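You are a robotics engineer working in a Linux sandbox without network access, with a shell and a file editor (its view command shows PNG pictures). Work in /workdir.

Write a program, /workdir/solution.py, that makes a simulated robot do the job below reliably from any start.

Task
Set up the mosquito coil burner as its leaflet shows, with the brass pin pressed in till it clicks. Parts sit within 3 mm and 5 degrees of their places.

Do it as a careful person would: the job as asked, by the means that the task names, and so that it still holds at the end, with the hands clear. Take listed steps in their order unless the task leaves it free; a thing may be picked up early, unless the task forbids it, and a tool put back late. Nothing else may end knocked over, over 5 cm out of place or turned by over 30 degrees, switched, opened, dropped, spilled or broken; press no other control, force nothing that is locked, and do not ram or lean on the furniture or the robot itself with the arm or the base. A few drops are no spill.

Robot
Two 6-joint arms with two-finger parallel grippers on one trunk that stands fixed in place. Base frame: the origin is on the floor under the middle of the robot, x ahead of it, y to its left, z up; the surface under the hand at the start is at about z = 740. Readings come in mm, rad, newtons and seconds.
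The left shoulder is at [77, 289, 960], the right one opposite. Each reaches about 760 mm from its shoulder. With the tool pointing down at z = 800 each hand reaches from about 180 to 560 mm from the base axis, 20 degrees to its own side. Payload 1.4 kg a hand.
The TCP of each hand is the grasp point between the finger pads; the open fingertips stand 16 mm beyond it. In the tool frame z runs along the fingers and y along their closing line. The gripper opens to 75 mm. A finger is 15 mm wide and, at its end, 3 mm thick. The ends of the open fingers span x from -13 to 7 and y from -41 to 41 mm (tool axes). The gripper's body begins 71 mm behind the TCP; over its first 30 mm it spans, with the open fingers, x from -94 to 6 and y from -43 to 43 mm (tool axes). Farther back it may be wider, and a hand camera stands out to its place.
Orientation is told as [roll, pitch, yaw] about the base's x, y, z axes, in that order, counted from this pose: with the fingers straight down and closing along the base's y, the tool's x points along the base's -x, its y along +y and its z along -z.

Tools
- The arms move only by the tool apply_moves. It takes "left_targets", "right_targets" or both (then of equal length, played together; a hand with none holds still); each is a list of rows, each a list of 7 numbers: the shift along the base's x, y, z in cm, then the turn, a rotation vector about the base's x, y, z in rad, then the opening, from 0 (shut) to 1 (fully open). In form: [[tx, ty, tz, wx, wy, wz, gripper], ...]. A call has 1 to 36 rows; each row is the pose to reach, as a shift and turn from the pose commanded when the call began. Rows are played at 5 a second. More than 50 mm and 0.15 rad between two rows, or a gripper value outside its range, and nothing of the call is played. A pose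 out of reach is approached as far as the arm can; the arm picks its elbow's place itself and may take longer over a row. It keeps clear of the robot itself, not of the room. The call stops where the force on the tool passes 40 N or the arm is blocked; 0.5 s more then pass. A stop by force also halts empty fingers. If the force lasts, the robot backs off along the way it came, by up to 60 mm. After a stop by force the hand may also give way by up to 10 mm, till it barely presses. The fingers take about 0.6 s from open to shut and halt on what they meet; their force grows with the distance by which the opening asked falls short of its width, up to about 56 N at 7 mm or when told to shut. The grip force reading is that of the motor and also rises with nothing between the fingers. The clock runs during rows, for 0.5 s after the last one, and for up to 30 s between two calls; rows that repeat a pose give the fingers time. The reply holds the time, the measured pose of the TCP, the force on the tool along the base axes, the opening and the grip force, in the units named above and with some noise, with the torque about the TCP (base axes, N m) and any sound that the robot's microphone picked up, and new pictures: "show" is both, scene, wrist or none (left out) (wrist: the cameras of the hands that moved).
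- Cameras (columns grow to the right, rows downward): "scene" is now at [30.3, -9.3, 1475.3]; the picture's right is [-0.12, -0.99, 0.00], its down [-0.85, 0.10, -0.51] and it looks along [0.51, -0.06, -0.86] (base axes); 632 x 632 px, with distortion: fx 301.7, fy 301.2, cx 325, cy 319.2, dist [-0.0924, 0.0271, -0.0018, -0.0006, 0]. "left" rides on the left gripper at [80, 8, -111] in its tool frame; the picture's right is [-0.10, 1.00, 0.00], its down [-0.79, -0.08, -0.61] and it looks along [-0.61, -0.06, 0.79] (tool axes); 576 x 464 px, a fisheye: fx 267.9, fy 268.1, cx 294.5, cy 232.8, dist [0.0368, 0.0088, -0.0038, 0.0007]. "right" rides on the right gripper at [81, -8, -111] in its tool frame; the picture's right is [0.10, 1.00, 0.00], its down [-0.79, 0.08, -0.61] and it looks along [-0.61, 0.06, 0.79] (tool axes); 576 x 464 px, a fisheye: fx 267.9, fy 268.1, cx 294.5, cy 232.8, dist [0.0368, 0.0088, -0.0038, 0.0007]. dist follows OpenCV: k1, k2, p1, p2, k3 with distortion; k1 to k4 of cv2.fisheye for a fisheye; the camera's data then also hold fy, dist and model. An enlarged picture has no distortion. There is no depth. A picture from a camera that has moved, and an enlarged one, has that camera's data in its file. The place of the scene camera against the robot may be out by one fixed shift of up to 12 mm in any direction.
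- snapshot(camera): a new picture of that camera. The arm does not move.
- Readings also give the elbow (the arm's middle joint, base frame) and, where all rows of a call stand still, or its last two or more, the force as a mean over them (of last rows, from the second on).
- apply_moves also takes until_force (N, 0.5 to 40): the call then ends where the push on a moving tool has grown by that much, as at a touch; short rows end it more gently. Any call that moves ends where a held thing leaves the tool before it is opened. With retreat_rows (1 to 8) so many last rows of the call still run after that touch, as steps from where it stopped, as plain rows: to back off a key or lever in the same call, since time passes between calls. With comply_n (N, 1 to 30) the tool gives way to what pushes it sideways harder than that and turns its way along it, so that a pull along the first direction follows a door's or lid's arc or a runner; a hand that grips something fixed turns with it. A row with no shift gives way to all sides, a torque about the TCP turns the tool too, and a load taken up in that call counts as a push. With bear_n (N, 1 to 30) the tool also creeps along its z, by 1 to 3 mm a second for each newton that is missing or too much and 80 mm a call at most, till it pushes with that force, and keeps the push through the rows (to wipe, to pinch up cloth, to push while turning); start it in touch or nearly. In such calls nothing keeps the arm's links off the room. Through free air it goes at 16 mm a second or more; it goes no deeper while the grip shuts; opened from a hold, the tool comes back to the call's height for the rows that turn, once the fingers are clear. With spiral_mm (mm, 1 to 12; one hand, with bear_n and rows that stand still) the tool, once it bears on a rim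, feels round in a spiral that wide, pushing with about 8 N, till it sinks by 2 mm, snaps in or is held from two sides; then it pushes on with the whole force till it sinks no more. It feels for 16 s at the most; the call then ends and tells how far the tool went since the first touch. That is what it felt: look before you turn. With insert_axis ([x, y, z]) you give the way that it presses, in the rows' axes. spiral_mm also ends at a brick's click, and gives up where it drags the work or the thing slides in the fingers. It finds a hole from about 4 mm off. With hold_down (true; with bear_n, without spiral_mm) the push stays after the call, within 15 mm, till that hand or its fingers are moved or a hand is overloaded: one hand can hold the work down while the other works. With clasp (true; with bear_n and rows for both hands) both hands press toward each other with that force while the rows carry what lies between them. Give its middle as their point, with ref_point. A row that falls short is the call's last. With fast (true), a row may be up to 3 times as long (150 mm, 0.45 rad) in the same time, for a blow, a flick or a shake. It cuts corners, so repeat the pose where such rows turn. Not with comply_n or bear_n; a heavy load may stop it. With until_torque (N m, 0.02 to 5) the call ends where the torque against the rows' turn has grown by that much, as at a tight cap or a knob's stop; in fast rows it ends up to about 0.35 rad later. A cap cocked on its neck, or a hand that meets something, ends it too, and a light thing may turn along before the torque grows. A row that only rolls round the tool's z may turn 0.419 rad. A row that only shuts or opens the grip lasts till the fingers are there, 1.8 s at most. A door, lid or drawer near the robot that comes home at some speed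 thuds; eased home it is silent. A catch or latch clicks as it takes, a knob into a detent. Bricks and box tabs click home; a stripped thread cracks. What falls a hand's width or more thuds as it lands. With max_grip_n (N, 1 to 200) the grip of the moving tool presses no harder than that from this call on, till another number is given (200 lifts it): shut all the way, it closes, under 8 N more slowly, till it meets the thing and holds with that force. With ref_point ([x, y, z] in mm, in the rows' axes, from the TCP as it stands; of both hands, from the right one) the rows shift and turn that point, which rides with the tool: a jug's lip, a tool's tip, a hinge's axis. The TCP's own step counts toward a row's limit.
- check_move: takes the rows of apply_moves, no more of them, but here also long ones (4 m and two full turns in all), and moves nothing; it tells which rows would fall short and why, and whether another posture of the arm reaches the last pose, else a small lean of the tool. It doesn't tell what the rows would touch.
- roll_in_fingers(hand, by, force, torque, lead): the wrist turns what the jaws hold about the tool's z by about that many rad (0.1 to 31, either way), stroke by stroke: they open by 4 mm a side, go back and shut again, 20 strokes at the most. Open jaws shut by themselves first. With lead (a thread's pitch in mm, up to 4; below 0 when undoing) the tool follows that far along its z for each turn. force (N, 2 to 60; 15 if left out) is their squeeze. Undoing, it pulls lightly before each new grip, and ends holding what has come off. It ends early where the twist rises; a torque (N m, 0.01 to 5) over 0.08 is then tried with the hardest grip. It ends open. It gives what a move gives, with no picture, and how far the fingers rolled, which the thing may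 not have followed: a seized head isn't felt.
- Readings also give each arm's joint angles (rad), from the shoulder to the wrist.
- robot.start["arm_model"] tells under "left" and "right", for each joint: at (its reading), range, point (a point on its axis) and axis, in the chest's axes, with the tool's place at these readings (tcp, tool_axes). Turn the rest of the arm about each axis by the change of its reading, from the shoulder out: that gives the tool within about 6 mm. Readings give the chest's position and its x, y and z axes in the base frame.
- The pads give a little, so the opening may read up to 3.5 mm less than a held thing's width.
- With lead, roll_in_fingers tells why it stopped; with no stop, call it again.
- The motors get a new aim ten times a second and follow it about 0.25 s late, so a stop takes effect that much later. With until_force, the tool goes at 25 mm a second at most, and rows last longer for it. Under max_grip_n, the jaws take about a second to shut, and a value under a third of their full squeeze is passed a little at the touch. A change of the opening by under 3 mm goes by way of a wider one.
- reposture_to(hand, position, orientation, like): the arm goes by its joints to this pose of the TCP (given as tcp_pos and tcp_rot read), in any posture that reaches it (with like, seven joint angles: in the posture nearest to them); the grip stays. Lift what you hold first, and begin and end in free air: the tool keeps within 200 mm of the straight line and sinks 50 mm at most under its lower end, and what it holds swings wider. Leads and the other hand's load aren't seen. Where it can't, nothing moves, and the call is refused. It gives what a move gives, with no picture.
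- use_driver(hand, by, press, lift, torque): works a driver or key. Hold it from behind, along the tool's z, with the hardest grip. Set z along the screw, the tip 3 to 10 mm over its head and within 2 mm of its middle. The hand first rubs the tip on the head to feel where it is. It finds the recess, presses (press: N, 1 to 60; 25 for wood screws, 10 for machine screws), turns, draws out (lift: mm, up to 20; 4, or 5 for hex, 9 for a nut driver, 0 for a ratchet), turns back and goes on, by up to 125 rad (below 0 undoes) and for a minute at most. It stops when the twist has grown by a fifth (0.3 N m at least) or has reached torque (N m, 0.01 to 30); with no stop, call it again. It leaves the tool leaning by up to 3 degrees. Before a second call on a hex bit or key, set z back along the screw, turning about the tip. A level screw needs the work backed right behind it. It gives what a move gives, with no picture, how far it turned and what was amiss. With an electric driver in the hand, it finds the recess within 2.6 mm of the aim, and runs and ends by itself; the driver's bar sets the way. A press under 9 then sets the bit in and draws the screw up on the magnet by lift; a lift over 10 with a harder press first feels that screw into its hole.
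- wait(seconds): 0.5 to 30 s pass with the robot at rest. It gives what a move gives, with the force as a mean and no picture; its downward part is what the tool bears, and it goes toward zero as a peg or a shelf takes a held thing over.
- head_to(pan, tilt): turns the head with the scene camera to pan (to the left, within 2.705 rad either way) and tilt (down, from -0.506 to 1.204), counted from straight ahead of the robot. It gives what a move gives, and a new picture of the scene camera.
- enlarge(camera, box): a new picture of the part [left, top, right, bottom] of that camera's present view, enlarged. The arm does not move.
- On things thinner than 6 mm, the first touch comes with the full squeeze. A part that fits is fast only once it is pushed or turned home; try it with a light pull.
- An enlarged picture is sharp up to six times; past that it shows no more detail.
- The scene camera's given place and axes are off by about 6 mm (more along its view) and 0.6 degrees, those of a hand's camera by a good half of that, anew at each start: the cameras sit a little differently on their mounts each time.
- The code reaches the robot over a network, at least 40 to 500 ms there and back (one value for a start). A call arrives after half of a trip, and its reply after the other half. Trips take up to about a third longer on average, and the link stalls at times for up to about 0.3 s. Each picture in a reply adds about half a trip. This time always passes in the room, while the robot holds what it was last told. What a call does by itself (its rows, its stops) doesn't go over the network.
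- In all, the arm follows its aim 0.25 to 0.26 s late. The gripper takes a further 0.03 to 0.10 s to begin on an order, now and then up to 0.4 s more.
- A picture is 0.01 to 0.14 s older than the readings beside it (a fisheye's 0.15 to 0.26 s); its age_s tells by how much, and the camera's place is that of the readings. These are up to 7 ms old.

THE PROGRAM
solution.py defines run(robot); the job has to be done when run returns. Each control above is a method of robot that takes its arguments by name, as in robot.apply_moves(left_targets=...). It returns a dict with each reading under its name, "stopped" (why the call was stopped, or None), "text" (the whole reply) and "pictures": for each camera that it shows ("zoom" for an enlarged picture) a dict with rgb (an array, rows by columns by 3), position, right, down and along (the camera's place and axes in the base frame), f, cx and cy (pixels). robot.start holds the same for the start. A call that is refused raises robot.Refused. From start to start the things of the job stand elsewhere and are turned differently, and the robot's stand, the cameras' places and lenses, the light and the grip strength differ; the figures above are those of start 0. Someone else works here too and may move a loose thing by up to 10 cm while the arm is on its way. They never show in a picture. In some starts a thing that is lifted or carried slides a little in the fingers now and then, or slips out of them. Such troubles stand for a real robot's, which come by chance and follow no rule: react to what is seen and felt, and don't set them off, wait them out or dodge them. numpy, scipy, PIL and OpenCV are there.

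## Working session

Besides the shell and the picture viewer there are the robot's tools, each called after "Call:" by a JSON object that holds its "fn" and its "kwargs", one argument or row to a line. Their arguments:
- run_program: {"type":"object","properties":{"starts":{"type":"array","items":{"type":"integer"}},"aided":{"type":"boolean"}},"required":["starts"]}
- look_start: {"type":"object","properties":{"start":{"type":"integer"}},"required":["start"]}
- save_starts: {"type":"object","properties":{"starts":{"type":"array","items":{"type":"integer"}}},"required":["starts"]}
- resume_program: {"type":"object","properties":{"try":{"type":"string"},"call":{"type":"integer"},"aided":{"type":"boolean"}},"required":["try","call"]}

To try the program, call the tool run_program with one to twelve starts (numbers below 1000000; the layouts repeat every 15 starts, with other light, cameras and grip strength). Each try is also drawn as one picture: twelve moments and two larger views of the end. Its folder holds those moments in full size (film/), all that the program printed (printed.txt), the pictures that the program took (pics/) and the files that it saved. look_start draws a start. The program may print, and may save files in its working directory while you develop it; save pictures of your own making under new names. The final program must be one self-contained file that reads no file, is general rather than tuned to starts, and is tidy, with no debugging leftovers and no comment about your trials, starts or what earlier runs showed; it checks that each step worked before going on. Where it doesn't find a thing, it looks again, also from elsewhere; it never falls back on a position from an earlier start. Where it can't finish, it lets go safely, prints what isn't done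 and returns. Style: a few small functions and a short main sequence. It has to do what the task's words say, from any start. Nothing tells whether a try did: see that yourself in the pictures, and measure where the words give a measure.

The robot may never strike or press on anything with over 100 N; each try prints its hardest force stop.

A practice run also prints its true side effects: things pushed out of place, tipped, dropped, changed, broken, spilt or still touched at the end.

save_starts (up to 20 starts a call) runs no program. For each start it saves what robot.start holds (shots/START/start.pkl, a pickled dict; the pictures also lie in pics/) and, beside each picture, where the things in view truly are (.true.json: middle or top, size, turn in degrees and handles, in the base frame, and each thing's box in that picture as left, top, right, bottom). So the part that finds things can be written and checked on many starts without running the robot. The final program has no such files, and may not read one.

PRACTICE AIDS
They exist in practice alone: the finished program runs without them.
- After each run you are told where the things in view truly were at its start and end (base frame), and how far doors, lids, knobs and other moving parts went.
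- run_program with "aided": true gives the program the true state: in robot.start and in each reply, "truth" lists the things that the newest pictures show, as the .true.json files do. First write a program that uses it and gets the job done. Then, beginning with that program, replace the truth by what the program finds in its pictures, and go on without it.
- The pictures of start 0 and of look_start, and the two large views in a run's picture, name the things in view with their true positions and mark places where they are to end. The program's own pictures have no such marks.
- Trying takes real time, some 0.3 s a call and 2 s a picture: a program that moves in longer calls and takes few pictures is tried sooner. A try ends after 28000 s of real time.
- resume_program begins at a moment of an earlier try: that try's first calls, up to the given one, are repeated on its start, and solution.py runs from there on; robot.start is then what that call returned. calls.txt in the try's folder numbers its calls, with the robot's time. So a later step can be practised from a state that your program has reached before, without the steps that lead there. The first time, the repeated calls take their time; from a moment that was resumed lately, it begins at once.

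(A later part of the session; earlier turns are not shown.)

```bash
cd /workdir; ls; wc -l src/*.py; cat build.py; cat src/a_shapes.py
```

```text
__pycache__
build.py
dev.py
ed.py
explib.py
fit0.py
lg
mont.py
pics
runs
shots
solution.py
src
start0
t1.py
t10.py
t11.py
t12.py
t13.py
t14.py
t15.py
t16.py
t17.py
t18.py
t19.py
t2.py
t20.py
t3.py
t4.py
t5.py
t6.py
t7.py
t8.py
t9.py
tmp
x_arm.py
x_dbg.py
x_inj.py
  166 src/a_shapes.py
  176 src/b_vision.py
  175 src/c_arm.py
  443 src/d_job.py
  960 total
import glob,sys
s=''.join(open(f).read() for f in sorted(glob.glob('/workdir/src/*.py')))
for extra in sys.argv[1:]: s+='\n\n'+open(extra).read()
open('/workdir/solution.py','w').write(s); compile(s,'s','exec'); print(len(s.splitlines()),'lines')
"""Set up the mosquito coil burner: ash pan, brass pin, coil and cover go onto the dish in turn.

The head camera tells roughly where the parts lie. The hand's camera then fits each part's
outline, and the hand is steered by what it sees. Lengths are in mm, poses are 4 x 4 matrices.
"""
from collections import Counter
from contextlib import suppress
from itertools import product

import cv2
import numpy as np
from scipy.spatial.transform import Rotation

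TABLE = 740.0
X, Y, UP = np.eye(3)
FINGERS_DOWN = np.diag([-1.0, 1.0, -1.0])
FULL_GAP = 75.0
inv, norm = np.linalg.inv, np.linalg.norm


class Trouble(Exception):
    """A step did not go as it should."""


# ---------------------------------------------------------------- geometry

def frame(place=(0, 0, 0), axes=np.eye(3)):
    pose = np.eye(4)
    pose[:3, :3], pose[:3, 3] = axes, place
    return pose


def turn(vector):
    return cv2.Rodrigues(np.asarray(vector, float))[0]


def turn_of(axes):
    return Rotation.from_matrix(axes).as_rotvec()


def swing(start, end):
    """The least turn that takes one direction into another."""
    axis = np.cross(start, end)
    return turn(axis / (norm(axis) + 1e-12) * np.arctan2(norm(axis), start @ end))


def carry(pose, points):
    return np.asarray(points) @ pose[:3, :3].T + pose[:3, 3]


def raised(pose, height):
    return frame(UP * height) @ pose


def lean(pose):
    """Degrees between a pose's z axis and the vertical."""
    return np.degrees(np.arccos(np.clip(pose[2, 2], -1, 1)))


def heading(direction):
    return np.arctan2(direction[1], direction[0])


def polar(radius, angle, height):
    return np.stack(np.broadcast_arrays(radius * np.cos(angle), radius * np.sin(angle), height), -1)


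def along(line, spacing=1.5):
    """Evenly spaced points on a polyline, and the line's direction at each."""
    line = np.asarray(line, float)
    run = np.r_[0, np.cumsum(norm(np.diff(line, axis=0), axis=1))]
    count = max(1, round(run[-1] / spacing))
    marks = (np.arange(count) + 0.5) * run[-1] / count
    here, ahead = (np.stack([np.interp(marks + d, run, c) for c in line.T], 1) for d in (0, 0.01))
    return here, (ahead - here) * 100


def sampled(lines, spacing):
    return (np.vstack(column) for column in zip(*(along(line, spacing) for line in lines)))


# ---------------------------------------------------------------- shapes

class Part:
    """A round part, given by the (radius, height) corners of its section.

    `rings` are the corners that show as circles, `seat` is the height of its foot in the finished
    burner, `entry` how far above that it begins to engage, `hold` the height at which it is gripped,
    `width` its width there and `colour` its ranges of hue (degrees) and saturation.
    """

    def __init__(self, name, section, rings, colour, seat=0, entry=0, hold=0, width=0, squeeze=0):
        self.name, self.section, self.rings, self.colour = name, np.array(section, float), rings, colour
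        self.seat, self.entry, self.hold, self.width, self.squeeze = seat, entry, hold, width, squeeze
        self.radius, self.height = self.section.max(0)
        self.middle = UP * self.height / 2
        self.size = np.hypot(self.radius, self.height / 2)
        solid = np.zeros((900, 700), np.uint8)
        cv2.fillPoly(solid, [np.round(self.section * 10 + [0, 10]).astype(np.int32)], 1)
        self.solid = cv2.erode(solid, np.ones((3, 3), np.uint8)) > 0

    def contains(self, points):
        row = np.clip(points[..., 2] * 10 + 10.5, 0, 899).astype(int)
        return self.solid[row, np.minimum(np.hypot(points[..., 0], points[..., 1]) * 10 + 0.5, 699).astype(int)]

    def lines(self, eye):
        """Its circles, and the contours of its flanks as seen from `eye`."""
        (r, z), (dr, dz) = self.section.T, np.diff(self.section, axis=0).T
        grazing = np.arccos(np.clip((r[:-1] + (eye[2] - z[:-1]) * dr / (dz + 1e-9)) / norm(eye[:2]), -1, 1))
        lines = [polar(r[i], np.linspace(0, 2 * np.pi, 121), z[i]) for i in self.rings]
        for i, side in product(np.flatnonzero(dz >= 0), (-1, 1)):
            if 0 < grazing[i] < np.pi and dz[i] > 2:
                lines.append(polar(r[i:i + 2], heading(eye) + side * grazing[i], z[i:i + 2]))
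            if i and i not in self.rings and dz[i - 1] >= 0 and r[i] * (grazing[i] - grazing[i - 1]) > 1:
                lines.append(polar(r[i], heading(eye) + side * np.linspace(grazing[i - 1], grazing[i], 40), z[i]))
        return lines


class Coil(Part):
    """A flat spiral band whose outer end lies along x."""

    def lines(self, eye):
        outer, inner = np.linspace(-5.2 * np.pi, 0, 240), np.linspace(0, -4.3 * np.pi, 200)
        face = self.height if eye[2] > 0 else 0
        rim = 28.8 + outer * 7.5 / (2 * np.pi)
        return [np.vstack([polar(rim, outer, face), polar(24.3 + inner * 7.5 / (2 * np.pi), inner, face)]),
                polar(rim[-92:], outer[-92:], self.height - face)]

    def contains(self, points):
        rim = 28.6 - np.mod(-np.arctan2(points[..., 1], points[..., 0]), 2 * np.pi) * 7.5 / (2 * np.pi)
        return (np.hypot(points[..., 0], points[..., 1]) < rim) & (abs(points[..., 2] - 2.5) < 2.4)


class Fingers:
    """Both fingers at a given gap, in the tool's frame."""
    OUTLINE = np.array([(-38.7, 1.5, -21.6), (-17.3, 0.1, 2), (-4.6, 0, 15.9), (5.8, 0, 16), (6.5, 2.7, 16.1),
                        (6.5, 7.6, -11), (6.6, 13.5, -25.5)])
    middle, size = np.zeros(3), 60.0

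    def __init__(self, gap):
        self.gap = gap

    def lines(self, eye):
        return [(self.OUTLINE + Y * self.gap / 2) * [1, side, 1] for side in (-1, 1)]

    def contains(self, points):
        x, y, z = points[..., 0], abs(points[..., 1]) - self.gap / 2, points[..., 2]
        return ((z < 17) & (z > -70) & (x < 7.5) & (x > 0.91 * z - 20.5) & (y > -0.5)
                & (y < np.maximum(6.5 - 0.18 * z, 4 - 0.42 * z)))


DISH = Part("dish", [(0, 0), (57.7, 0), (60.3, 4.7), (62.4, 11.8), (63.5, 19.9), (62.8, 29), (61.8, 30), (56.7, 30),
                     (56.2, 22.2), (49.6, 22.2), (49.6, 12.2), (10.8, 12.2), (10.8, 33), (4.35, 33), (4.35, 18), (0, 18)],
            [5, 6, 7, 9, 11, 12, 13], (170, 203, 0.45, 1))
PAN = Part("ash pan", [(11.5, 0), (46.5, 0), (47, 12), (44.6, 12), (44.6, 3), (15.9, 3), (15.9, 20), (12.5, 20),
                       (11.5, 19)],
           [1, 2, 3, 5, 6, 7], (0, 360, 0, 0.25), seat=12, entry=21, hold=13.5, width=31.8, squeeze=25)
PIN = Part("pin", [(0, 0), (3, 0), (3.8, 0.8), (3.8, 12.3), (12.9, 12.3), (12.9, 23.2), (11.9, 23.95), (3.8, 23.95),
                   (6.55, 32), (1.5, 32), (1.5, 38.7), (0.46, 43), (0, 43)],
           [2, 4, 5, 7, 8], (22, 62, 0.6, 1), seat=21.5, entry=11.5, hold=21.5, width=25.8, squeeze=40)
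COIL = Coil("coil", [(2.75, 0), (28.8, 0), (28.8, 5), (2.75, 5)],
            [], (100, 165, 0.22, 1), seat=52.6, entry=12, hold=2.5, width=50.5, squeeze=20)
COVER = Part("cover", [(52, 0), (55, 0), (55.3, 16), (54.9, 30), (50.4, 42), (39.3, 52), (22.9, 58), (10.2, 59),
                       (11.6, 76.8), (8.1, 80), (0, 80), (0, 0)],
             [1, 7], (3, 38, 0.47, 1), seat=22.2, entry=7.8, hold=70, width=22.5, squeeze=30)
STEPS = (PAN, PIN, COIL, COVER)
```

```bash
cd /workdir; cat src/b_vision.py
```

```text
# ---------------------------------------------------------------- seeing

def camera_pose(picture):
    axes = np.column_stack([picture[key] for key in ("right", "down", "along")])
    return frame(picture["position"], turn(turn_of(axes)))


class View:
    """An enlarged picture, the pose of its camera, and the (shape, pose) pairs that may hide things in it."""

    def __init__(self, picture, camera, screens=()):
        self.camera, self.eye, self.screens = camera, camera[:3, 3], list(screens)
        self.focal, self.centre = picture["f"], np.array([picture["cx"], picture["cy"]])
        self.image = cv2.GaussianBlur(picture["rgb"].astype(np.float32), (0, 0), 0.9)

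    def project(self, points):
        local = carry(inv(self.camera), points)
        return local[..., :2] / local[..., 2:] * self.focal + self.centre

    def ray(self, pixel):
        return self.camera[:3, :3] @ np.r_[(pixel - self.centre) / self.focal, 1]

    def outline(self, shape, pose, spacing):
        """The visible edge points of a shape, with their directions, in its own frame."""
        points, directions = sampled(shape.lines(carry(inv(pose), self.eye)), spacing)
        pixels = self.project(carry(pose, points))
        seen = ((pixels > 4) & (pixels < len(self.image) - 5)).all(1)
        for screen, place in self.screens + [(shape, pose)] * isinstance(shape, Part):
            start = carry(inv(place) @ pose, points[seen])
            sight = carry(inv(place), self.eye) - start
            steps = np.cumsum(np.linspace(0.4, 3.4, 140))[:, None, None]
            seen[seen] = ~screen.contains(start + steps * sight / norm(sight, axis=1)[:, None]).any(0)
        return points[seen], directions[seen]

    def trace(self, pose, points, directions):
        """Pixels of edge points and the edges' normals there."""
        pixels = self.project(carry(pose, points))
        tangents = self.project(carry(pose, points + 0.01 * directions)) - pixels
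        return pixels, tangents[:, ::-1] * [1, -1] / (norm(tangents, axis=1)[:, None] + 1e-12)

    def nearest_edges(self, pixels, normals, spread):
        """How far along each normal the likeliest edge lies, and its weight."""
        offsets = np.arange(-3 * spread - 2, 3 * spread + 2.1, 0.5)
        grid = pixels[:, None] + normals[:, None] * offsets[:, None]
        strips = [(grid + side * normals[:, None, ::-1] * [1, -1]).astype(np.float32) for side in (-2, 0, 2)]
        shade = sum(cv2.remap(self.image, s, None, cv2.INTER_CUBIC, borderMode=cv2.BORDER_REPLICATE) for s in strips) / 3
        slope = norm(shade[:, 2:] - shade[:, :-2], axis=2) / (shade.mean((1, 2))[:, None] + 30)
        before, here, after = slope[:, :-2], slope[:, 1:-1], slope[:, 2:]
        place = offsets[2:-2] + 0.25 * (before - after) / np.minimum(before - 2 * here + after, -1e-9)
        weight = ((here >= before) & (here > after)) * here ** 2 / (here ** 2 + 0.05 ** 2)
        weight = weight * np.exp(-0.5 * (place / spread) ** 2)
        return place[np.arange(len(place)), weight.argmax(1)] * (weight.max(1) > 0), weight.max(1)

    def slope_maps(self, step, margin):
        """Edge strength at every `step`-th pixel, for each of twelve directions."""
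        small = cv2.GaussianBlur(np.log(self.image + 25), (0, 0), 0.8 * step)[::step, ::step]
        gx, gy = cv2.Sobel(small, -1, 1, 0) / 8, cv2.Sobel(small, -1, 0, 1) / 8
        slopes = np.array([norm(gx * np.cos(a) + gy * np.sin(a), axis=2) for a in np.arange(12) * np.pi / 12])
        slopes = np.maximum(slopes - np.roll(slopes, 6, 0), 0).astype(np.float32)
        return np.pad(slopes / (slopes + 0.04), ((0, 0), (margin, margin), (margin, margin)))

    def variants(self, shape, pose, depth, tip):
        """A pose brought up to `depth` mm nearer and farther, and tipped by up to `tip` rad."""
        middle = carry(pose, shape.middle)
        sight = middle - self.eye
        across = np.cross(sight, pose[:3, 2]) / norm(np.cross(sight, pose[:3, 2]))
        depths, tips, rolls = (np.arange(-int(limit / step), int(limit / step) + 1) * step
                               for limit, step in ((depth / norm(sight), 0.02), (tip, 0.035), (tip, 0.06)))
        return [frame(middle + d * sight, turn(t * across + r * sight / norm(sight))) @ frame(-middle) @ pose
                for d, t, r in product(depths, tips, rolls)]

    def search(self, shape, guesses, doubt):
        """Slide variants of each guess across the picture; the likeliest (pose, edges, guess) triples."""
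        reach, depth, tip = doubt
        scale = self.focal / norm(carry(guesses[0], shape.middle) - self.eye)
        step = max(2, round(scale * shape.size / 55))
        span = int(min(reach * scale, 300) / step) + 1
        maps, width, found = self.slope_maps(step, span), 2 * span + 1, []
        for guess in guesses:
            edges = self.outline(shape, guess, shape.size / 12)
            for pose in self.variants(shape, guess, depth, tip):
                pixels, normals = self.trace(pose, *edges)
                cells = np.round(np.clip(pixels, 0, len(self.image) - step) / step).astype(int)
                votes = np.zeros((width, width), np.float32)
                for (u, v), kind in zip(cells, np.round(heading(normals.T) * 12 / np.pi).astype(int) % 12):
                    votes += maps[kind, v:v + width, u:u + width]
                shift = (np.array(np.unravel_index(votes.argmax(), votes.shape))[::-1] - span) * step
                middle = carry(pose, shape.middle)
                slide = swing(middle - self.eye, self.ray(self.project(middle) + shift))
                found.append((votes.max() / (len(pixels) + 10), frame(self.eye, slide) @ frame(-self.eye) @ pose,
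                              edges, guess))
        return [item[1:] for item in sorted(found, key=lambda item: -item[0])[:8]]

    def refine(self, shape, pose, edges, spreads, slack):
        """Pull a pose onto the edges in the picture; `slack` says how freely it shifts (mm) and turns (rad).

        Returns the pose and the share of its edges that the picture bears out.
        """
        if len(edges[0]) < 15:
            return pose, 0.0
        start, stiffness = pose, np.diag(50 / np.square(slack))
        for spread in spreads:
            pixels, normals = self.trace(pose, *edges)
            miss, weight = self.nearest_edges(pixels, normals, spread)
            world, middle = carry(pose, edges[0]), carry(pose, shape.middle)
            pull = np.stack([((self.project(world + 0.01 * axis) - pixels) * normals).sum(1) * 100
                             for axis in (X, Y, UP)], 1)
            rows = np.hstack([pull, np.cross(world - middle, pull)])
            drift = np.r_[middle - carry(start, shape.middle), turn_of(pose[:3, :3] @ start[:3, :3].T)]
            trusted = rows.T * weight * 3000 / len(weight)
            step = np.linalg.solve(trusted @ rows + stiffness, trusted @ miss - stiffness @ drift)
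            pose = frame(middle + step[:3], turn(step[3:])) @ frame(-middle) @ pose
        return pose, weight.mean()

    def find(self, shape, guesses, doubt, slack=(20, 20, 20, 0.1, 0.1, 0.2)):
        """The best pose of a shape near the guesses, and its score.

        `doubt` is how far off they may be: across the view (mm), along it (mm) and in tilt (rad).
        """
        reach, depth, tip = doubt
        found = self.search(shape, guesses, doubt)
        if reach > 20:
            pose, _, guess = found[0]
            sight, before = carry(pose, shape.middle) - self.eye, carry(guess, shape.middle) - self.eye
            centred = frame(sight * norm(before) / norm(sight) - before) @ guess
            found += self.search(shape, [centred], (15, depth, tip))
        fits = [self.refine(shape, pose, edges, (5, 4, 3, 3, 2, 2, 1.5), slack) for pose, edges, _ in found]
        pose, score = max(fits, key=lambda fit: fit[1])
        for spreads in ((3, 2.5, 2, 2), (1.5,) * 5):
            pose, score = self.refine(shape, pose, self.outline(shape, pose, shape.size / 40), spreads, slack)
        return pose, score


def enlarged(robot, name, lens, camera, points, screens=()):
    """A view through the camera `name` that just takes in the given points."""
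    local = carry(inv(camera), points)
    flat = local[:, :2] / np.maximum(local[:, 2:], 20)
    low, high = np.clip(flat.min(0), -1.2, 1), np.clip(flat.max(0), -1, 1.2)
    half = max((high - low).max() / 2, 50 / lens["f"], 50 / max(local[:, 2].mean(), 100))
    corners = (low + high) / 2 + half * np.array([(-1, -1), (-1, 1), (1, -1), (1, 1)])
    if lens.get("model") == "fisheye":
        corners *= (np.arctan(norm(corners, axis=1)) / norm(corners, axis=1))[:, None]
    u, v = (corners * lens["f"] + [lens["cx"], lens["cy"]]).T
    limit = np.array(lens["rgb"].shape[1::-1])
    first = np.clip([u[:2].max(), v[::2].max()], 0, limit - 60)
    last = np.clip([u[2:].min(), v[1::2].min()], first + 60, limit)
    picture = robot.enlarge(camera=name, box=[int(edge) for edge in (*first, *last)])["pictures"]["zoom"]
    return View(picture, camera, screens)


def hull(part, pose, margin=0):
    """Points on the circles that bound a part."""
    angles = np.arange(12) * np.pi / 6
    return carry(pose, np.vstack([polar(part.radius + margin, angles, z) for z in (-margin / 2, part.height + margin / 2)]))


def patches(view, part, count=4):
    """Where patches of a part's colour and size stand alone on the table, the likeliest first."""
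    grid = np.stack(np.meshgrid(np.arange(170, 820, 2.0), np.arange(-520, 520, 2.0), [TABLE + 22]), -1)[:, :, 0]
    top = cv2.remap(view.image, view.project(grid).astype(np.float32), None, cv2.INTER_LINEAR)
    hue, saturation, _ = cv2.split(cv2.cvtColor(top / 255, cv2.COLOR_RGB2HSV))
    h0, h1, s0, s1 = part.colour
    own = np.float32((hue >= h0) & (hue <= h1) & (saturation >= s0) & (saturation <= s1))
    table = np.float32((abs(hue - 217) < 16) & (saturation > 0.25))
    distance = np.hypot(*np.mgrid[-52:53, -52:53]) * 2
    disc, ring = np.float32(distance < 0.85 * part.radius), np.float32(abs(distance - 1.25 * part.radius - 12) < 7)
    inside, beside, free = (cv2.filter2D(mask, -1, k / k.sum()) for mask, k in ((own, disc), (own, ring), (table, ring)))
    merit = (inside - beside) * (0.6 + 0.4 * free)
    found = []
    while len(found) < count and merit.max() > 0.15:
        best = np.unravel_index(merit.argmax(), merit.shape)
        found.append(grid[best])
        merit[norm(grid - grid[best], axis=2) < part.radius + 20] = 0
    return found
```

```bash
cd /workdir; cat src/c_arm.py
```

```text
# ---------------------------------------------------------------- arms

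PAD = np.array([0.0, 0.0, 10.0])
BODY = np.array([(x, y, z) for x, y, z in product((-94, -45, 6), (-48, 0, 48), (-71, -110))]
                + [(x, y, z) for x, y, z in product((75, 103), (-22, 22), (-108, -136))]
                + [(40, 0, -125), (-10, 0, -190)], float)
FINGER = np.array([(x, y, z) for back, y, z in ((-5, 3, 16), (-28, 8, -11), (-42, 14, -26), (-65, 24, -50), (-92, 24, -85))
                   for x in (7, back / 2, back)])
FRICTION = np.array([5, 15, 12, 9, 8, 7]) / 1000
STIFFNESS = np.array([80, 80, 80, 11, 10, 10]) * 1000.0


def fingers(gap):
    """Points on the outsides of both fingers."""
    return np.vstack([(FINGER + Y * gap / 2) * [1, side, 1] for side in (-1, 1)])


def attitude(yaw, tilt):
    """Tool axes with the fingers leaning by `tilt` toward the heading `yaw`."""
    return turn(UP * yaw) @ turn(-Y * tilt) @ FINGERS_DOWN


class Arm:
    """One arm. Its soft joints stick and sag: fine moves end in a fading dither, and the sag is learnt."""

    def __init__(self, robot, name):
        self.robot, self.name, self.side = robot, name, 1 if name == "left" else -1
        model, chest = robot.start["arm_model"][name], np.array(robot.start["chest position"])
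        self.used = np.flatnonzero(norm(model["axis"], axis=1))
        self.home, self.limits, pivots, axes = (np.array(model[key])[self.used] for key in ("at", "range", "point", "axis"))
        self.pivots, self.axes = pivots + chest, axes / norm(axes, axis=1)[:, None]
        self.limits += [[0.05, -0.05], [0.05, -0.05], [0.55, -0.4], [0.03, -0.03], [0.1, -0.1], [0.05, -0.05]]
        self.tool = frame(chest + model["tcp"], turn(turn_of(np.transpose(model["tool_axes"]))))
        self.reading, self.shift, self.bend = robot.start, np.zeros(3), np.eye(4)
        self.command = self.joints
        self.opening, self.load, self.held, self.heard = FULL_GAP, None, None, ""
        self.lens = robot.start["pictures"][name]
        self.mount = inv(self.pose) @ camera_pose(self.lens)

    @property
    def pose(self):
        """The tool's pose: as read, then shifted and bent by what the camera last showed."""
        axes = Rotation.from_euler("xyz", self.reading[self.name + "_tcp_rot"]).as_matrix() @ FINGERS_DOWN
        return frame(self.shift + self.reading[self.name + "_tcp_pos"], axes) @ self.bend

    @property
    def gap(self):
        return self.reading[self.name + "_finger_gap"]

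    @property
    def joints(self):
        return self.solve(self.pose, np.array(self.reading[self.name + "_joint angles"])[self.used], 0.6)[0]

    def bearing(self, place):
        return heading(place[:2] - self.pivots[0, :2])

    def forward(self, joints):
        """Tool poses and Jacobians for joint angles (any number of sets at once)."""
        poses, pivots, axes = frame(self.shift), [], []
        for pivot, axis, angle in zip(self.pivots, self.axes, np.moveaxis(joints - self.home, -1, 0)):
            link = np.zeros(angle.shape + (4, 4)) + np.eye(4)
            link[..., :3, :3] = Rotation.from_rotvec(angle[..., None] * axis).as_matrix()
            link[..., :3, 3] = pivot - link[..., :3, :3] @ pivot
            poses = poses @ link
            pivots.append(poses[..., :3, :] @ np.r_[pivot, 1])
            axes.append(poses[..., :3, :3] @ axis)
        poses = poses @ self.tool @ self.bend
        jacobian = np.concatenate([np.cross(axes, poses[..., :3, 3] - np.array(pivots)), axes], -1)
        return poses, np.moveaxis(jacobian, 0, -1)

    def solve(self, poses, joints=None, leeway=0.0):
        """Joint angles that come nearest to tool poses, and by how much (mm) they miss."""
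        if joints is None:
            joints = np.zeros(poses.shape[:-2] + (6,)) + [0, 0.6, 1.6, 0.6, 1.57, 0]
            joints[..., 0] = -heading((poses[..., :2, 3] - self.pivots[0, :2]).T)
        weights, (low, high) = np.array([1, 1, 1, 60, 60, 60.0]), (self.limits + [-leeway, leeway]).T
        for _ in range(50):
            reached, jacobian = self.forward(joints)
            twist = turn_of(poses[..., :3, :3] @ np.swapaxes(reached[..., :3, :3], -1, -2))
            error = np.concatenate([(poses - reached)[..., :3, 3], twist], -1) * weights
            back = np.swapaxes(jacobian, -1, -2) * weights
            urge = back @ error[..., None]
            free = np.where(urge > 0, (joints < high)[..., None], (joints > low)[..., None])
            damping = (5 + 120 * norm(error, axis=-1))[..., None, None] * np.eye(6)
            step = np.linalg.solve(free * back @ np.swapaxes(free * back, -1, -2) + damping, free * urge)[..., 0]
            joints = np.clip(joints + step, low, high)
            if abs(step).max() < 2e-5:
                break
        return joints, norm(error, axis=-1)

    def play(self, path, **options):
        """Command the joints along a path."""
        for first in range(0, len(path), 35):
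            origin, *poses = self.forward(np.vstack([self.command, path[first:first + 35]]))[0] @ inv(self.bend)
            rows = [[*(pose - origin)[:3, 3] / 10, *turn_of(pose[:3, :3] @ origin[:3, :3].T), self.opening / FULL_GAP]
                    for pose in poses + poses[-1:]]
            self.reading = self.robot.apply_moves(**{self.name + "_targets": np.array(rows).tolist()}, **options)
            self.command = path[first:first + 35][-1]
            self.heard += self.reading.get("heard") or ""
            if reason := self.reading["stopped"]:
                self.relax()
                raise Trouble(f"the {self.name} arm was stopped: {reason}")

    def relax(self):
        """Command the pose that the arm is in."""
        self.command = self.joints
        place, turned, joints = (self.reading[self.name + key] for key in ("_tcp_pos", "_tcp_rot", "_joint angles"))
        self.reading = self.robot.reposture_to(hand=self.name, position=place, orientation=turned, like=joints)

    def route(self, goal, pace):
        """Joint commands that lead to a pose at `pace` mm a row."""
        end = self.solve(goal, self.joints if norm((goal - self.pose)[:3, 3]) < 80 else None)[0]
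        probe = self.forward(np.linspace(self.command, end, 13))[0]
        strides = norm(np.diff(probe[:, :3, 3], axis=0), axis=1)
        turns = norm(turn_of(probe[1:, :3, :3] @ np.swapaxes(probe[:-1, :3, :3], 1, 2)), axis=1)
        return np.linspace(self.command, end, int(12 * max(strides.max() / pace, turns.max() / 0.1)) + 2)[1:]

    def learn(self, stuck):
        """Take what the joints miss their command by, beyond what friction explains, as their sag."""
        joints = self.joints
        self.command = joints + np.clip(self.command - joints, -stuck, stuck)

    def glide(self, goal, pace):
        """Go to a pose, with the command leading by as much as friction holds each joint back."""
        path = self.route(goal, pace)
        lead = FRICTION * np.tanh((path[-1] - self.joints) / 0.02)
        self.play(np.vstack([path + lead, path[-1]]), fast=True)
        self.learn(1.5 * FRICTION)

    def settle(self, goal, pace=5.0, free=True):
        """Go to a pose with the joints shaken loose; `free` says that the hand should meet nothing."""
        path = self.route(goal, pace)
        swings = np.r_[np.full(len(path), 2.1), np.linspace(2.1, 0.7, 12), 0]
        swings *= (-1) ** np.arange(len(swings))[::-1]
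        dither = swings[:, None] * FRICTION * [1, 1, -1, 1, 1, 1]
        self.play(np.vstack([path, np.tile(path[-1], (13, 1))]) + dither, fast=True)
        if free:
            if norm(self.reading[self.name + "_wrist_force"]) > 7:
                raise Trouble(f"the {self.name} hand has met something")
            self.learn(np.minimum(abs(self.command - self.joints) / 2, FRICTION / 3))

    def push(self, rest, force):
        """Bear straight down with about this force, on top of the joint command `rest`."""
        end = rest - self.forward(self.joints)[1][2] * force / STIFFNESS
        self.play(np.linspace(self.command, end, 9)[1:])

    def grip(self, gap, force=200):
        self.opening = min(gap, FULL_GAP)
        self.play(np.tile(self.command, (4, 1)), max_grip_n=force)

    def view(self, points, screens=()):
        return enlarged(self.robot, self.name, self.lens, self.pose @ self.mount, points, screens)

    def calibrate(self):
        """Find where the hand's camera truly sits, from the outline of the open fingers."""
        view = self.view(carry(self.pose, [(6, -58, 24), (6, 58, 24), (-20, 0, -20)]))
        pose, score = view.find(Fingers(self.gap), [self.pose], (14, 22, 0), slack=(20, 20, 20, 0.003, 0.003, 0.003))
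        if score > 0.8:
            self.mount = inv(pose) @ view.camera
        return score > 0.8

    def correct(self, seen, known, part):
        """Bend and shift the tool's pose till a part is seen where it is known to be, unless it was moved.

        Returns the part's pose.
        """
        tool, wrist = self.pose, carry(self.pose, -UP * 150)
        level = lean(known) < 1 and lean(seen) < 11
        change = frame(wrist, swing(seen[:3, 2], UP) if level else np.eye(3)) @ frame(-wrist)
        shift = carry(known - change @ seen, part.middle)
        shift[:2] *= norm(shift[:2]) < 40
        self.bend, self.shift = self.bend @ inv(tool) @ change @ tool, self.shift + shift
        return frame(shift) @ change @ seen
```

```bash
cd /workdir; sed -n 1,330p src/d_job.py
```

```text
# ---------------------------------------------------------------- planning

GAPE = 20
TILTS = np.radians(range(-55, 66, 5))
CIRCLE = np.arange(32) * np.pi / 16
SPINS = np.array([frame(axes=turn(UP * angle)) for angle in CIRCLE])


def resting(part, axes):
    """The pose in which a part, turned so, touches the plane z = 0 with its middle above the origin."""
    r, z = (part.section - [0, part.height / 2]).T
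    return frame(UP * (r * norm(axes[:2, 2]) - z * axes[2, 2]).max(), axes) @ frame(-part.middle)


def stances(part, across=Y):
    """The ways in which a part may rest on the table: the pin may also lie, tipped about `across`."""
    return [resting(part, turn(across * angle)) for angle in np.radians([0, 51.6, 90, 122.1] if part is PIN else [0])]


def tumbles(part):
    """The ways in which a part that fell may lean on something."""
    return [resting(part, turn(Y * angle)) for angle in np.radians(range(12, {PIN: 170, COIL: 75}.get(part, 40), 12))]


def grasp(part, pose, yaw, tilt):
    """The tool's pose when it holds a part, with the fingers closing level."""
    spot = UP * part.hold
    if part is COIL:
        spot = spot + polar(1.9, (heading(polar(1, yaw, 0) @ pose[:3, :3]) + np.pi / 2) % np.pi + np.pi, 0)
    return frame(carry(pose, spot), attitude(yaw, tilt)) @ frame(-PAD)


def clearance(points, things):
    """The least distance of each set of points from some upright cylinders (x, y, radius, top)."""
    room = np.full(points.shape[:-2], 200.0)
    for x, y, radius, top in things:
        beside = np.hypot(points[..., 0] - x, points[..., 1] - y) - radius
        room = np.minimum(room, np.hypot(np.maximum(beside, 0), np.maximum(points[..., 2] - top, 0)).min(-1))
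    return room


def spread(poses, points):
    """The same points carried by each of several poses."""
    return points @ np.swapaxes(poses[..., :3, :3], -1, -2) + poses[..., None, :3, 3]


def awkwardness(arm, tools, part, middle, things):
    """A cost for working on a part at each tool pose; infinite where that is out of reach or would hit something."""
    (joints, _), (miss, miss_above) = (np.split(both, 2) for both in arm.solve(np.vstack([tools, raised(tools, 45)])))
    beside = [thing for thing in things if norm(thing[:2] - middle[:2]) > thing[2] + 10]
    body, jaws = spread(tools, BODY), spread(tools, fingers(part.width + GAPE))
    room = np.min([clearance(body, things), body[..., 2].min(-1) - TABLE, clearance(jaws, beside) + 7], 0)
    sight = np.linspace((tools @ arm.mount)[:, :3, 3], middle, 8)[1:-1].swapaxes(0, 1)
    margin = np.minimum(joints - arm.limits[:, 0], arm.limits[:, 1] - joints)
    cost = (np.maximum(30 - room, 0) / 8 + np.maximum(25 - clearance(sight, beside), 0) / 10 + miss + miss_above / 3
            + 8 * np.maximum([0.1, 0.1, 0.1, 0.1, 0.2, 0.2] - margin, 0).sum(-1) + 4 * np.maximum(1.35 - joints[:, 2], 0)
            + 0.5 * abs(joints[:, 5]) + 0.5 * abs(joints[:, 4] - np.pi / 2))
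    return np.where((miss < 3) & (room > 9) & (abs(tools[:, 2, 1]) < 0.3), cost, np.inf)


def best_spin(arm, part, held, pose, things):
    """The cost and the pose of the best way round to put a held part into a pose."""
    middle = carry(pose, part.middle)
    facing = turn(UP * (arm.bearing(middle) + np.pi / 2 - heading((pose @ inv(held))[:3, 1])))
    poses = frame(middle, facing) @ SPINS @ frame(-middle) @ pose
    costs = awkwardness(arm, poses @ inv(held), part, middle, things)
    return costs.min(), poses[costs.argmin()]


def best_grasp(arm, part, pose, tilt, things, liked):
    """The cost of the best grasp at one tilt, and that grasp in the part's frame.

    It is best square to the part's axis, slanting by `liked` to it, and off the coil's loose end.
    """
    start = heading(pose[:3, 2]) if lean(pose) > 8 else arm.bearing(pose[:3, 3])
    tools = np.array([grasp(part, pose, yaw, tilt) for yaw in start + CIRCLE])
    sunk = np.maximum(TABLE - spread(tools, Fingers.OUTLINE)[..., 2].min(-1), 0)
    tools[:, 2, 3] += sunk
    holds = inv(pose) @ tools
    slants, skews = np.arctan2(-holds[:, 2, 0], -holds[:, 2, 2]), abs(holds[:, 2, 1])
    costs = awkwardness(arm, tools, part, carry(pose, part.middle), things) + sunk + 15 * skews + 2 * abs(slants - liked)
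    if part is COIL:
        costs += 12 * (abs(holds[:, 1, 1]) < 0.6) + 12 * (slants > 0.72)
    return costs.min(), holds[costs.argmin()]


# ---------------------------------------------------------------- the table

FAR, MIDDLING, NEAR = (60, 36, 0.145), (25, 18, 0.11), (10, 8, 0.04)
LEAFLETS = 725


class Burner(Part):
    """The dish, partly hidden by the parts that are in it."""

    def __init__(self):
        super().__init__(DISH.name, DISH.section, DISH.rings, DISH.colour)
        self.placed = ()

    def contains(self, points):
        inside = super().contains(points)
        for part in self.placed:
            inside |= part.contains(points - UP * part.seat)
        return inside


class Table:
    """What is known of the things on the table, and the looks that keep it up to date."""

    def __init__(self, robot):
        self.robot, self.burner = robot, Burner()
        self.where, self.coil_rest, self.head_error, self.done = {}, [], 0.0, 0

    @property
    def loose(self):
        return list(STEPS[self.done:])

    def seat(self, part):
        return carry(self.where[self.burner], UP * part.seat)

    def in_dish(self, point, margin=0):
        return self.burner in self.where and norm(point[:2] - self.where[self.burner][:2, 3]) < DISH.radius + margin

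    def things(self, *skip):
        """Upright cylinders round everything but the given parts."""
        tops = {part: hull(part, self.where[part])[:, 2].max() for part in self.loose}
        tops[self.burner] = TABLE + max([DISH.height] + [part.seat + part.height for part in self.burner.placed])
        return self.coil_rest + [(*carry(self.where[part], part.middle)[:2], part.size, top)
                                 for part, top in tops.items() if part not in skip]

    def note(self, part, pose):
        """Keep a part's pose. A round part's spin means nothing, so it is chosen to stay steady from look to look."""
        axes = swing(UP, pose[:3, 2]) @ turn(UP * heading(pose[:3, 2]) * (lean(pose) > 30))
        self.where[part] = pose if part is COIL else frame(pose[:3, 3], axes)
        return self.where[part]

    def survey(self):
        """Find the dish and the loose parts with the head camera, from other angles too if need be."""
        missing = [self.burner] + self.loose
        for pan, tilt, least in ((0, 1.0, 0.66), (0.35, 0.9, 0.6), (-0.35, 0.9, 0.55)):
            lens = self.robot.head_to(pan=pan, tilt=tilt)["pictures"]["scene"]
            corners = [(x, y, TABLE) for x, y in product((200, 800), (-470, 490))]
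            overview = enlarged(self.robot, "scene", lens, camera_pose(lens), corners)
            missing = [part for part in missing if not self.spot(part, lens, overview, least)]
            if not missing:
                return
        raise Trouble("cannot see the " + ", ".join(part.name for part in missing))

    def spot(self, part, lens, overview, least):
        """Look closely at each patch of the part's colour, and note the one that has its shape."""
        best, camera = (least, None), raised(overview.camera, self.head_error)
        places = [place + UP * self.head_error for place in patches(overview, part)]
        places += [carry(self.where[part], part.middle)] if part in self.where else []
        for (ways, play), place in product(((stances(part), 0.02), (tumbles(part), 0.15)), places):
            view = enlarged(self.robot, "scene", lens, camera, hull(part, frame(place - part.middle), 40))
            for way in ways:
                turns = product(SPINS[::2 if lean(way) > 1 else 32], SPINS[::2 if part is COIL else 32])
                guesses = [frame(place - carry(way, part.middle)) @ outer @ way @ inner for outer, inner in turns]
                pose, score = view.find(part, guesses, (35, 45 * (part is not PIN), 0), (20, 20, 20, play, play, 0.3))
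                best = max(best, (score - play / 4 - 0.15 * (pose[0, 3] > LEAFLETS), pose), key=lambda fit: fit[0])
            if best[0] > 0.79:
                break
        if best[1] is not None:
            self.ground(part, best[1], camera[:3, 3])
        return best[1] is not None

    def ground(self, part, pose, eye):
        """Note a pose that the head camera saw. Its distance is unsure, so the table's height decides where it can."""
        middle, axes = carry(pose, part.middle), pose[:3, :3]
        for stance in stances(part):
            if abs(lean(pose) - lean(stance)) < 5:
                axes = swing(axes[:, 2], polar(stance[0, 2], heading(axes[:, 2]), stance[2, 2])) @ axes
        height = TABLE + carry(resting(part, axes), part.middle)[2]
        if part is self.burner:
            self.head_error += height - middle[2]
            middle[2] = height
        elif part in (PIN, COVER) or middle[2] < height + 10:
            middle += (middle - eye) * (height + 20 * self.in_dish(middle) - middle[2]) / (middle - eye)[2]
        elif part is COIL and not self.coil_rest:
            self.coil_rest = [(*carry(pose, X * x)[:2], radius, TABLE + top)
                              for x, radius, top in ((0, 10, 43), (0, 45, 18), (70, 50, 18))]
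        self.note(part, frame(middle, axes) @ frame(-part.middle))

    def look(self, arm, part, first):
        """Measure a part on the table with the hand's camera."""
        screens = [(Fingers(arm.gap), arm.pose)] + ([(arm.load, arm.pose @ arm.held)] if arm.load else [])
        guess, fits = self.where[part], []
        for doubt in (first, MIDDLING):
            pose, score = arm.view(hull(part, guess, doubt[0] * 0.7), screens).find(part, [guess], doubt)
            fits.append((pose, score * (part is not self.burner or lean(pose) < 10)))
            if fits[-1][1] > 0.66:
                break
        pose, score = max(fits, key=lambda fit: fit[1])
        if score < (0.58 if first is FAR else 0.5):
            raise Trouble(f"the {part.name} is not where it was")
        return self.note(part, arm.correct(pose, guess, part))

    def look_at_load(self, arm, screens=()):
        """Measure how the part lies in the fingers. The flat coil can't be measured once it is seen edge on."""
        part, guess = arm.load, arm.pose @ arm.held
        for doubt in ((4, 3, 0), (15, 12, 0.35)):
            view = arm.view(hull(part, guess, doubt[0] + 2), [(Fingers(arm.gap), arm.pose), *screens])
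            pose, score = view.find(part, [guess], doubt)
            if score > 0.52:
                axes = pose[:3, :3] if part is COIL else swing(guess[:3, 2], pose[:3, 2]) @ guess[:3, :3]
                arm.held = inv(arm.pose) @ frame(pose[:3, 3], axes)
                if part is not COIL or carry(inv(pose), view.eye)[2] > 25:
                    return
                break
        raise Trouble(f"the {part.name} has shifted in the fingers")

    def offset(self, arm):
        """How far the held part stands from its seat."""
        return (arm.pose @ arm.held)[:3, 3] - self.seat(arm.load)

    def engaged(self, arm):
        off = self.offset(arm)
        return norm(off[:2]) < 3.5 and off[2] < arm.load.entry - 2 and lean(arm.pose @ arm.held) < 10

    def sight(self, arm, doubt=NEAR):
        """Measure the held part and the dish anew."""
        self.look_at_load(arm, [(self.burner, self.where[self.burner])] * (doubt is NEAR))
        self.look(arm, self.burner, doubt)
        return self.offset(arm)

    def check(self, arm, part):
        """See that a part that was let go sits on its seat."""
        dish = self.look(arm, self.burner, NEAR)
        guess = frame(self.seat(part), self.where[part][:3, :3])
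        view = arm.view(hull(part, guess, 8), [(Fingers(arm.gap), arm.pose), (DISH, dish)])
        pose, score = view.find(part, [guess], NEAR)
        off = carry(pose, UP * part.hold) - self.seat(part) - UP * part.hold
        print('  CHECK', off, round(lean(pose), 1), round(score, 2))
        if score < 0.45 or norm(off[:2]) > 4 or off[2] > 4.5 or lean(pose) > 4.5:
            raise Trouble(f"the {part.name} is not on its seat")


# ---------------------------------------------------------------- the job

class Job:
    def __init__(self, robot):
        self.table, self.arms = Table(robot), [Arm(robot, "left"), Arm(robot, "right")]
        self.misses = Counter()

    def plan(self, part, pose, arms):
        """The best of these arms and its grasp for a part, and whether that grasp also serves to fit it."""
        things, seat, options = self.table.things(part), frame(self.table.seat(part)), []
        for arm, tilt in product(arms, TILTS[TILTS > -0.01 - np.radians(lean(pose))]):
            misses = self.misses[arm] // 2
            cost, hold = best_grasp(arm, part, pose, tilt, things, 0.2 + 0.2 * misses)
            if np.isfinite(cost):
                fitting = min(best_spin(arm, part, inv(hold), seat, things)[0], 8)
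                options.append((cost + fitting + 2 * misses, arm, hold, fitting < 7))
        if not options:
            raise Trouble(f"no way to reach the {part.name}")
        return min(options, key=lambda option: option[0])[1:]

    def travel(self, arm, goal, apart_from=None):
        """Go to a pose at the lowest height that passes safely over everything."""
        points = np.vstack([BODY, fingers(arm.gap), hull(arm.load, arm.held) if arm.load else PAD])
        things = [(x, y, radius + 20, top) for x, y, radius, top in self.table.things(arm.load, apart_from)]
        for height in np.arange(min(arm.pose[2, 3], goal[2, 3]), TABLE + 260, 12):
            ends = np.array([raised(pose, max(height - pose[2, 3], 0)) for pose in (arm.pose, goal)])
            swept = spread(arm.forward(np.linspace(*arm.solve(ends)[0], 20))[0], points)
            if min(clearance(swept, things).min(), swept[..., 2].min() - TABLE) > (22 if arm.load else 45):
                break
        for last, pose in zip((arm.pose, *ends), (*ends, goal)):
            if norm(pose - last) > 0.1:
                arm.glide(pose, 20 if arm.load else 30)

    def approach(self, part):
        """Bring the best hand over a part, and choose the grasp by what its camera shows."""
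        table = self.table
        arm, hold, fits = self.plan(part, table.where[part], self.arms)
        arm.opening = part.width + GAPE
        self.misses[arm] += 1
        self.travel(arm, raised(table.where[part] @ hold, 65))
        pose = table.look(arm, part, FAR)
        arm, hold, fits = self.plan(part, pose, [arm])
        arm.opening = min(part.width + GAPE + 18 * abs(hold[2, 1]), FULL_GAP)
        self.travel(arm, raised(pose @ hold, 45), apart_from=part)
        table.look(arm, part, MIDDLING)
        return arm, hold, fits

    def pick(self, arm, part, hold):
        """Steer the open fingers round a part and close them."""
        table = self.table
        for height in (30, 12):
            arm.settle(raised(table.where[part] @ hold, height))
            table.look(arm, part, NEAR)
        for tolerance in (1.6, 1.8, 2, 2.5, 3, 4):
            arm.settle(table.where[part] @ hold, pace=3)
            if abs(table.look(arm, part, NEAR) @ hold - arm.pose)[:3, 3].max() < tolerance:
                break
        else:
            raise Trouble(f"cannot get the fingers round the {part.name}")
        arm.grip(0, part.squeeze)
        if not -6 < arm.gap - part.width < 6 + 25 * abs(hold[2, 1]):
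            raise Trouble(f"the fingers missed the {part.name}")
        arm.load, arm.held = part, inv(arm.pose) @ table.where[part]
        table.burner.placed = STEPS[:table.done]
        self.misses.clear()

    def lift(self, arm):
        arm.settle(raised(arm.pose, 18), pace=2)
        self.table.look_at_load(arm)

    def aim(self, arm, spin, height):
        """The tool pose that holds the load upright, `height` above its seat."""
        axes = swing((spin @ arm.held)[:3, 2], UP) @ (spin @ arm.held)[:3, :3]
        return frame(self.table.seat(arm.load) + UP * height, axes) @ inv(arm.held)

    def hover(self, arm, part):
        """Bring the held part over the dish, well clear of it; returns a tool pose that holds it the best way round."""
        table = self.table
        cost, pose = best_spin(arm, part, arm.held, frame(table.seat(part)), table.things(part))
        if not np.isfinite(cost):
            raise Trouble(f"the {part.name} cannot be fitted in this grip")
        spin = pose @ inv(arm.held)
        safe = max([part.entry + 30] + [p.seat + p.height + 24 - part.seat for p in table.burner.placed])
        self.travel(arm, self.aim(arm, spin, safe))
        table.sight(arm, FAR)
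        arm.settle(self.aim(arm, spin, safe - 10))
        table.sight(arm)
        return spin

    def insert(self, arm, part):
        """Line the held part up with the dish and lower it to its seat."""
```

```bash
cd /workdir; sed -n 331,800p src/d_job.py
```

```text
        table = self.table
        for _ in range(6):
            spin = self.hover(arm, part)
            for tolerance in (1.0, 1.2, 1.4, 1.6, 2):
                arm.settle(self.aim(arm, spin, part.entry + 6))
                if norm(table.sight(arm)[:2]) < tolerance:
                    break
            for height, pace in ((max(part.entry - 6, 0), 0.8), (-1, 1.2)):
                arm.settle(self.aim(arm, spin, height), pace, free=False)
                table.sight(arm)
                if not table.engaged(arm):
                    break
            else:
                return
            self.lift(arm)
        raise Trouble(f"the {part.name} does not go in")

    def press(self, arm):
        """Press the held pin, harder step by step, till it is heard to click and seen to be home."""
        rest = arm.command
        for force in (14, 20, 27):
            with suppress(Trouble):
                arm.push(rest, force)
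            arm.push(rest, 0)
            clicked = any(sound in hand.heard for sound, hand in product(("click", "snap"), self.arms))
            if self.table.sight(arm)[2] < 2.5 and clicked:
                return
        raise Trouble("the pin does not click home")

    def release(self, arm):
        self.table.burner.placed = STEPS[:self.table.done + self.table.engaged(arm)]
        part, arm.load = arm.load, None
        self.table.note(part, arm.pose @ arm.held)
        arm.grip(max(part.width + GAPE, arm.gap + 12))
        arm.settle(raised(arm.pose, 30), pace=3)

    def free_pose(self, arm, part):
        """A pose on a free spot of the table in which the held part can be left, and taken again to be fitted."""
        things, across = self.table.things(part), polar(1, heading(inv(arm.held)[:3, 1]), 0)
        ways = [(lean(way) / 12, way) for way in stances(part, across) + stances(part, -across)[1:]]
        ways.append((12, resting(part, (arm.pose @ arm.held)[:3, :3])))
        spots = np.array([(x, y, TABLE) for x, y in product(range(300, 541, 40), range(-220, 341, 40))])
        room = clearance(spots[:, None], things) - part.size
        merit = np.minimum(room, 110) - norm(spots - (380, 100 * arm.side, TABLE), axis=1) / 4 + 1000 * (room > 25)
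        options = []
        for (rank, spot), (drawback, way) in product(enumerate(spots[np.argsort(-merit)[:20]]), ways):
            cost, pose = best_spin(arm, part, arm.held, frame(spot) @ way, things)
            options += [(cost + drawback + rank / 12, pose)] * bool(np.isfinite(cost))
        if not options:
            raise Trouble(f"no room to set the {part.name} down")
        poses = [pose for _, pose in sorted(options, key=lambda option: option[0])[:8]]
        return next((pose for pose in poses if self.plan(part, pose, self.arms)[2]), poses[0])

    def set_down(self, arm):
        """Lower the held part onto a free spot till the table takes it."""
        tool = self.free_pose(arm, arm.load) @ inv(arm.held)
        self.travel(arm, raised(tool, 40))
        arm.settle(raised(tool, 25))
        for height in range(14, -35, -6):
            arm.settle(raised(tool, height), pace=2, free=False)
            if arm.pose[2, 3] - tool[2, 3] > height + 5:
                break
        arm.settle(raised(arm.pose, -1), free=False)

    def clear(self):
        """Put down whatever is held, and take both hands out of the way."""
        for arm in self.arms:
            if arm.load and arm.gap > arm.load.width / 3:
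                if not self.table.engaged(arm):
                    self.set_down(arm)
                self.release(arm)
            elif arm.opening == 0:
                arm.load = None
                arm.grip(arm.gap + 16)
            home = frame((200, 480 * arm.side, 960), attitude(0.7 * arm.side, 0))
            if not self.table.where:
                arm.calibrate()
                arm.glide(home, 30)
            elif norm((home - arm.pose)[:3, 3]) > 40:
                self.travel(arm, home)

    def fit(self, part):
        """One go at a step, from the first look to the check."""
        self.table.survey()
        arm, hold, fits = self.approach(part)
        self.pick(arm, part, hold)
        if part is PIN and self.table.in_dish(self.table.where[part][:3, 3], -45):
            self.table.sight(arm, FAR)
        if part is not PIN or not self.table.engaged(arm):
            self.lift(arm)
            if not fits:
                raise Trouble(f"the {part.name} needs a new grip")
            self.insert(arm, part)
        if part is PIN:
            self.press(arm)
        self.release(arm)
        self.table.check(arm, part)
        self.table.done += 1


def run(robot):
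    job, setbacks = Job(robot), 0
    while setbacks < 16:
        try:
            job.clear()
            if not job.table.loose or setbacks >= 12:
                break
            job.fit(job.table.loose[0])
        except (Trouble, robot.Refused) as trouble:
            print(trouble)
            setbacks += 1
    left = ", ".join(part.name for part in job.table.loose)
    print(f"Not done, still to be fitted: {left}." if left else "Done: the burner is set up.")
```

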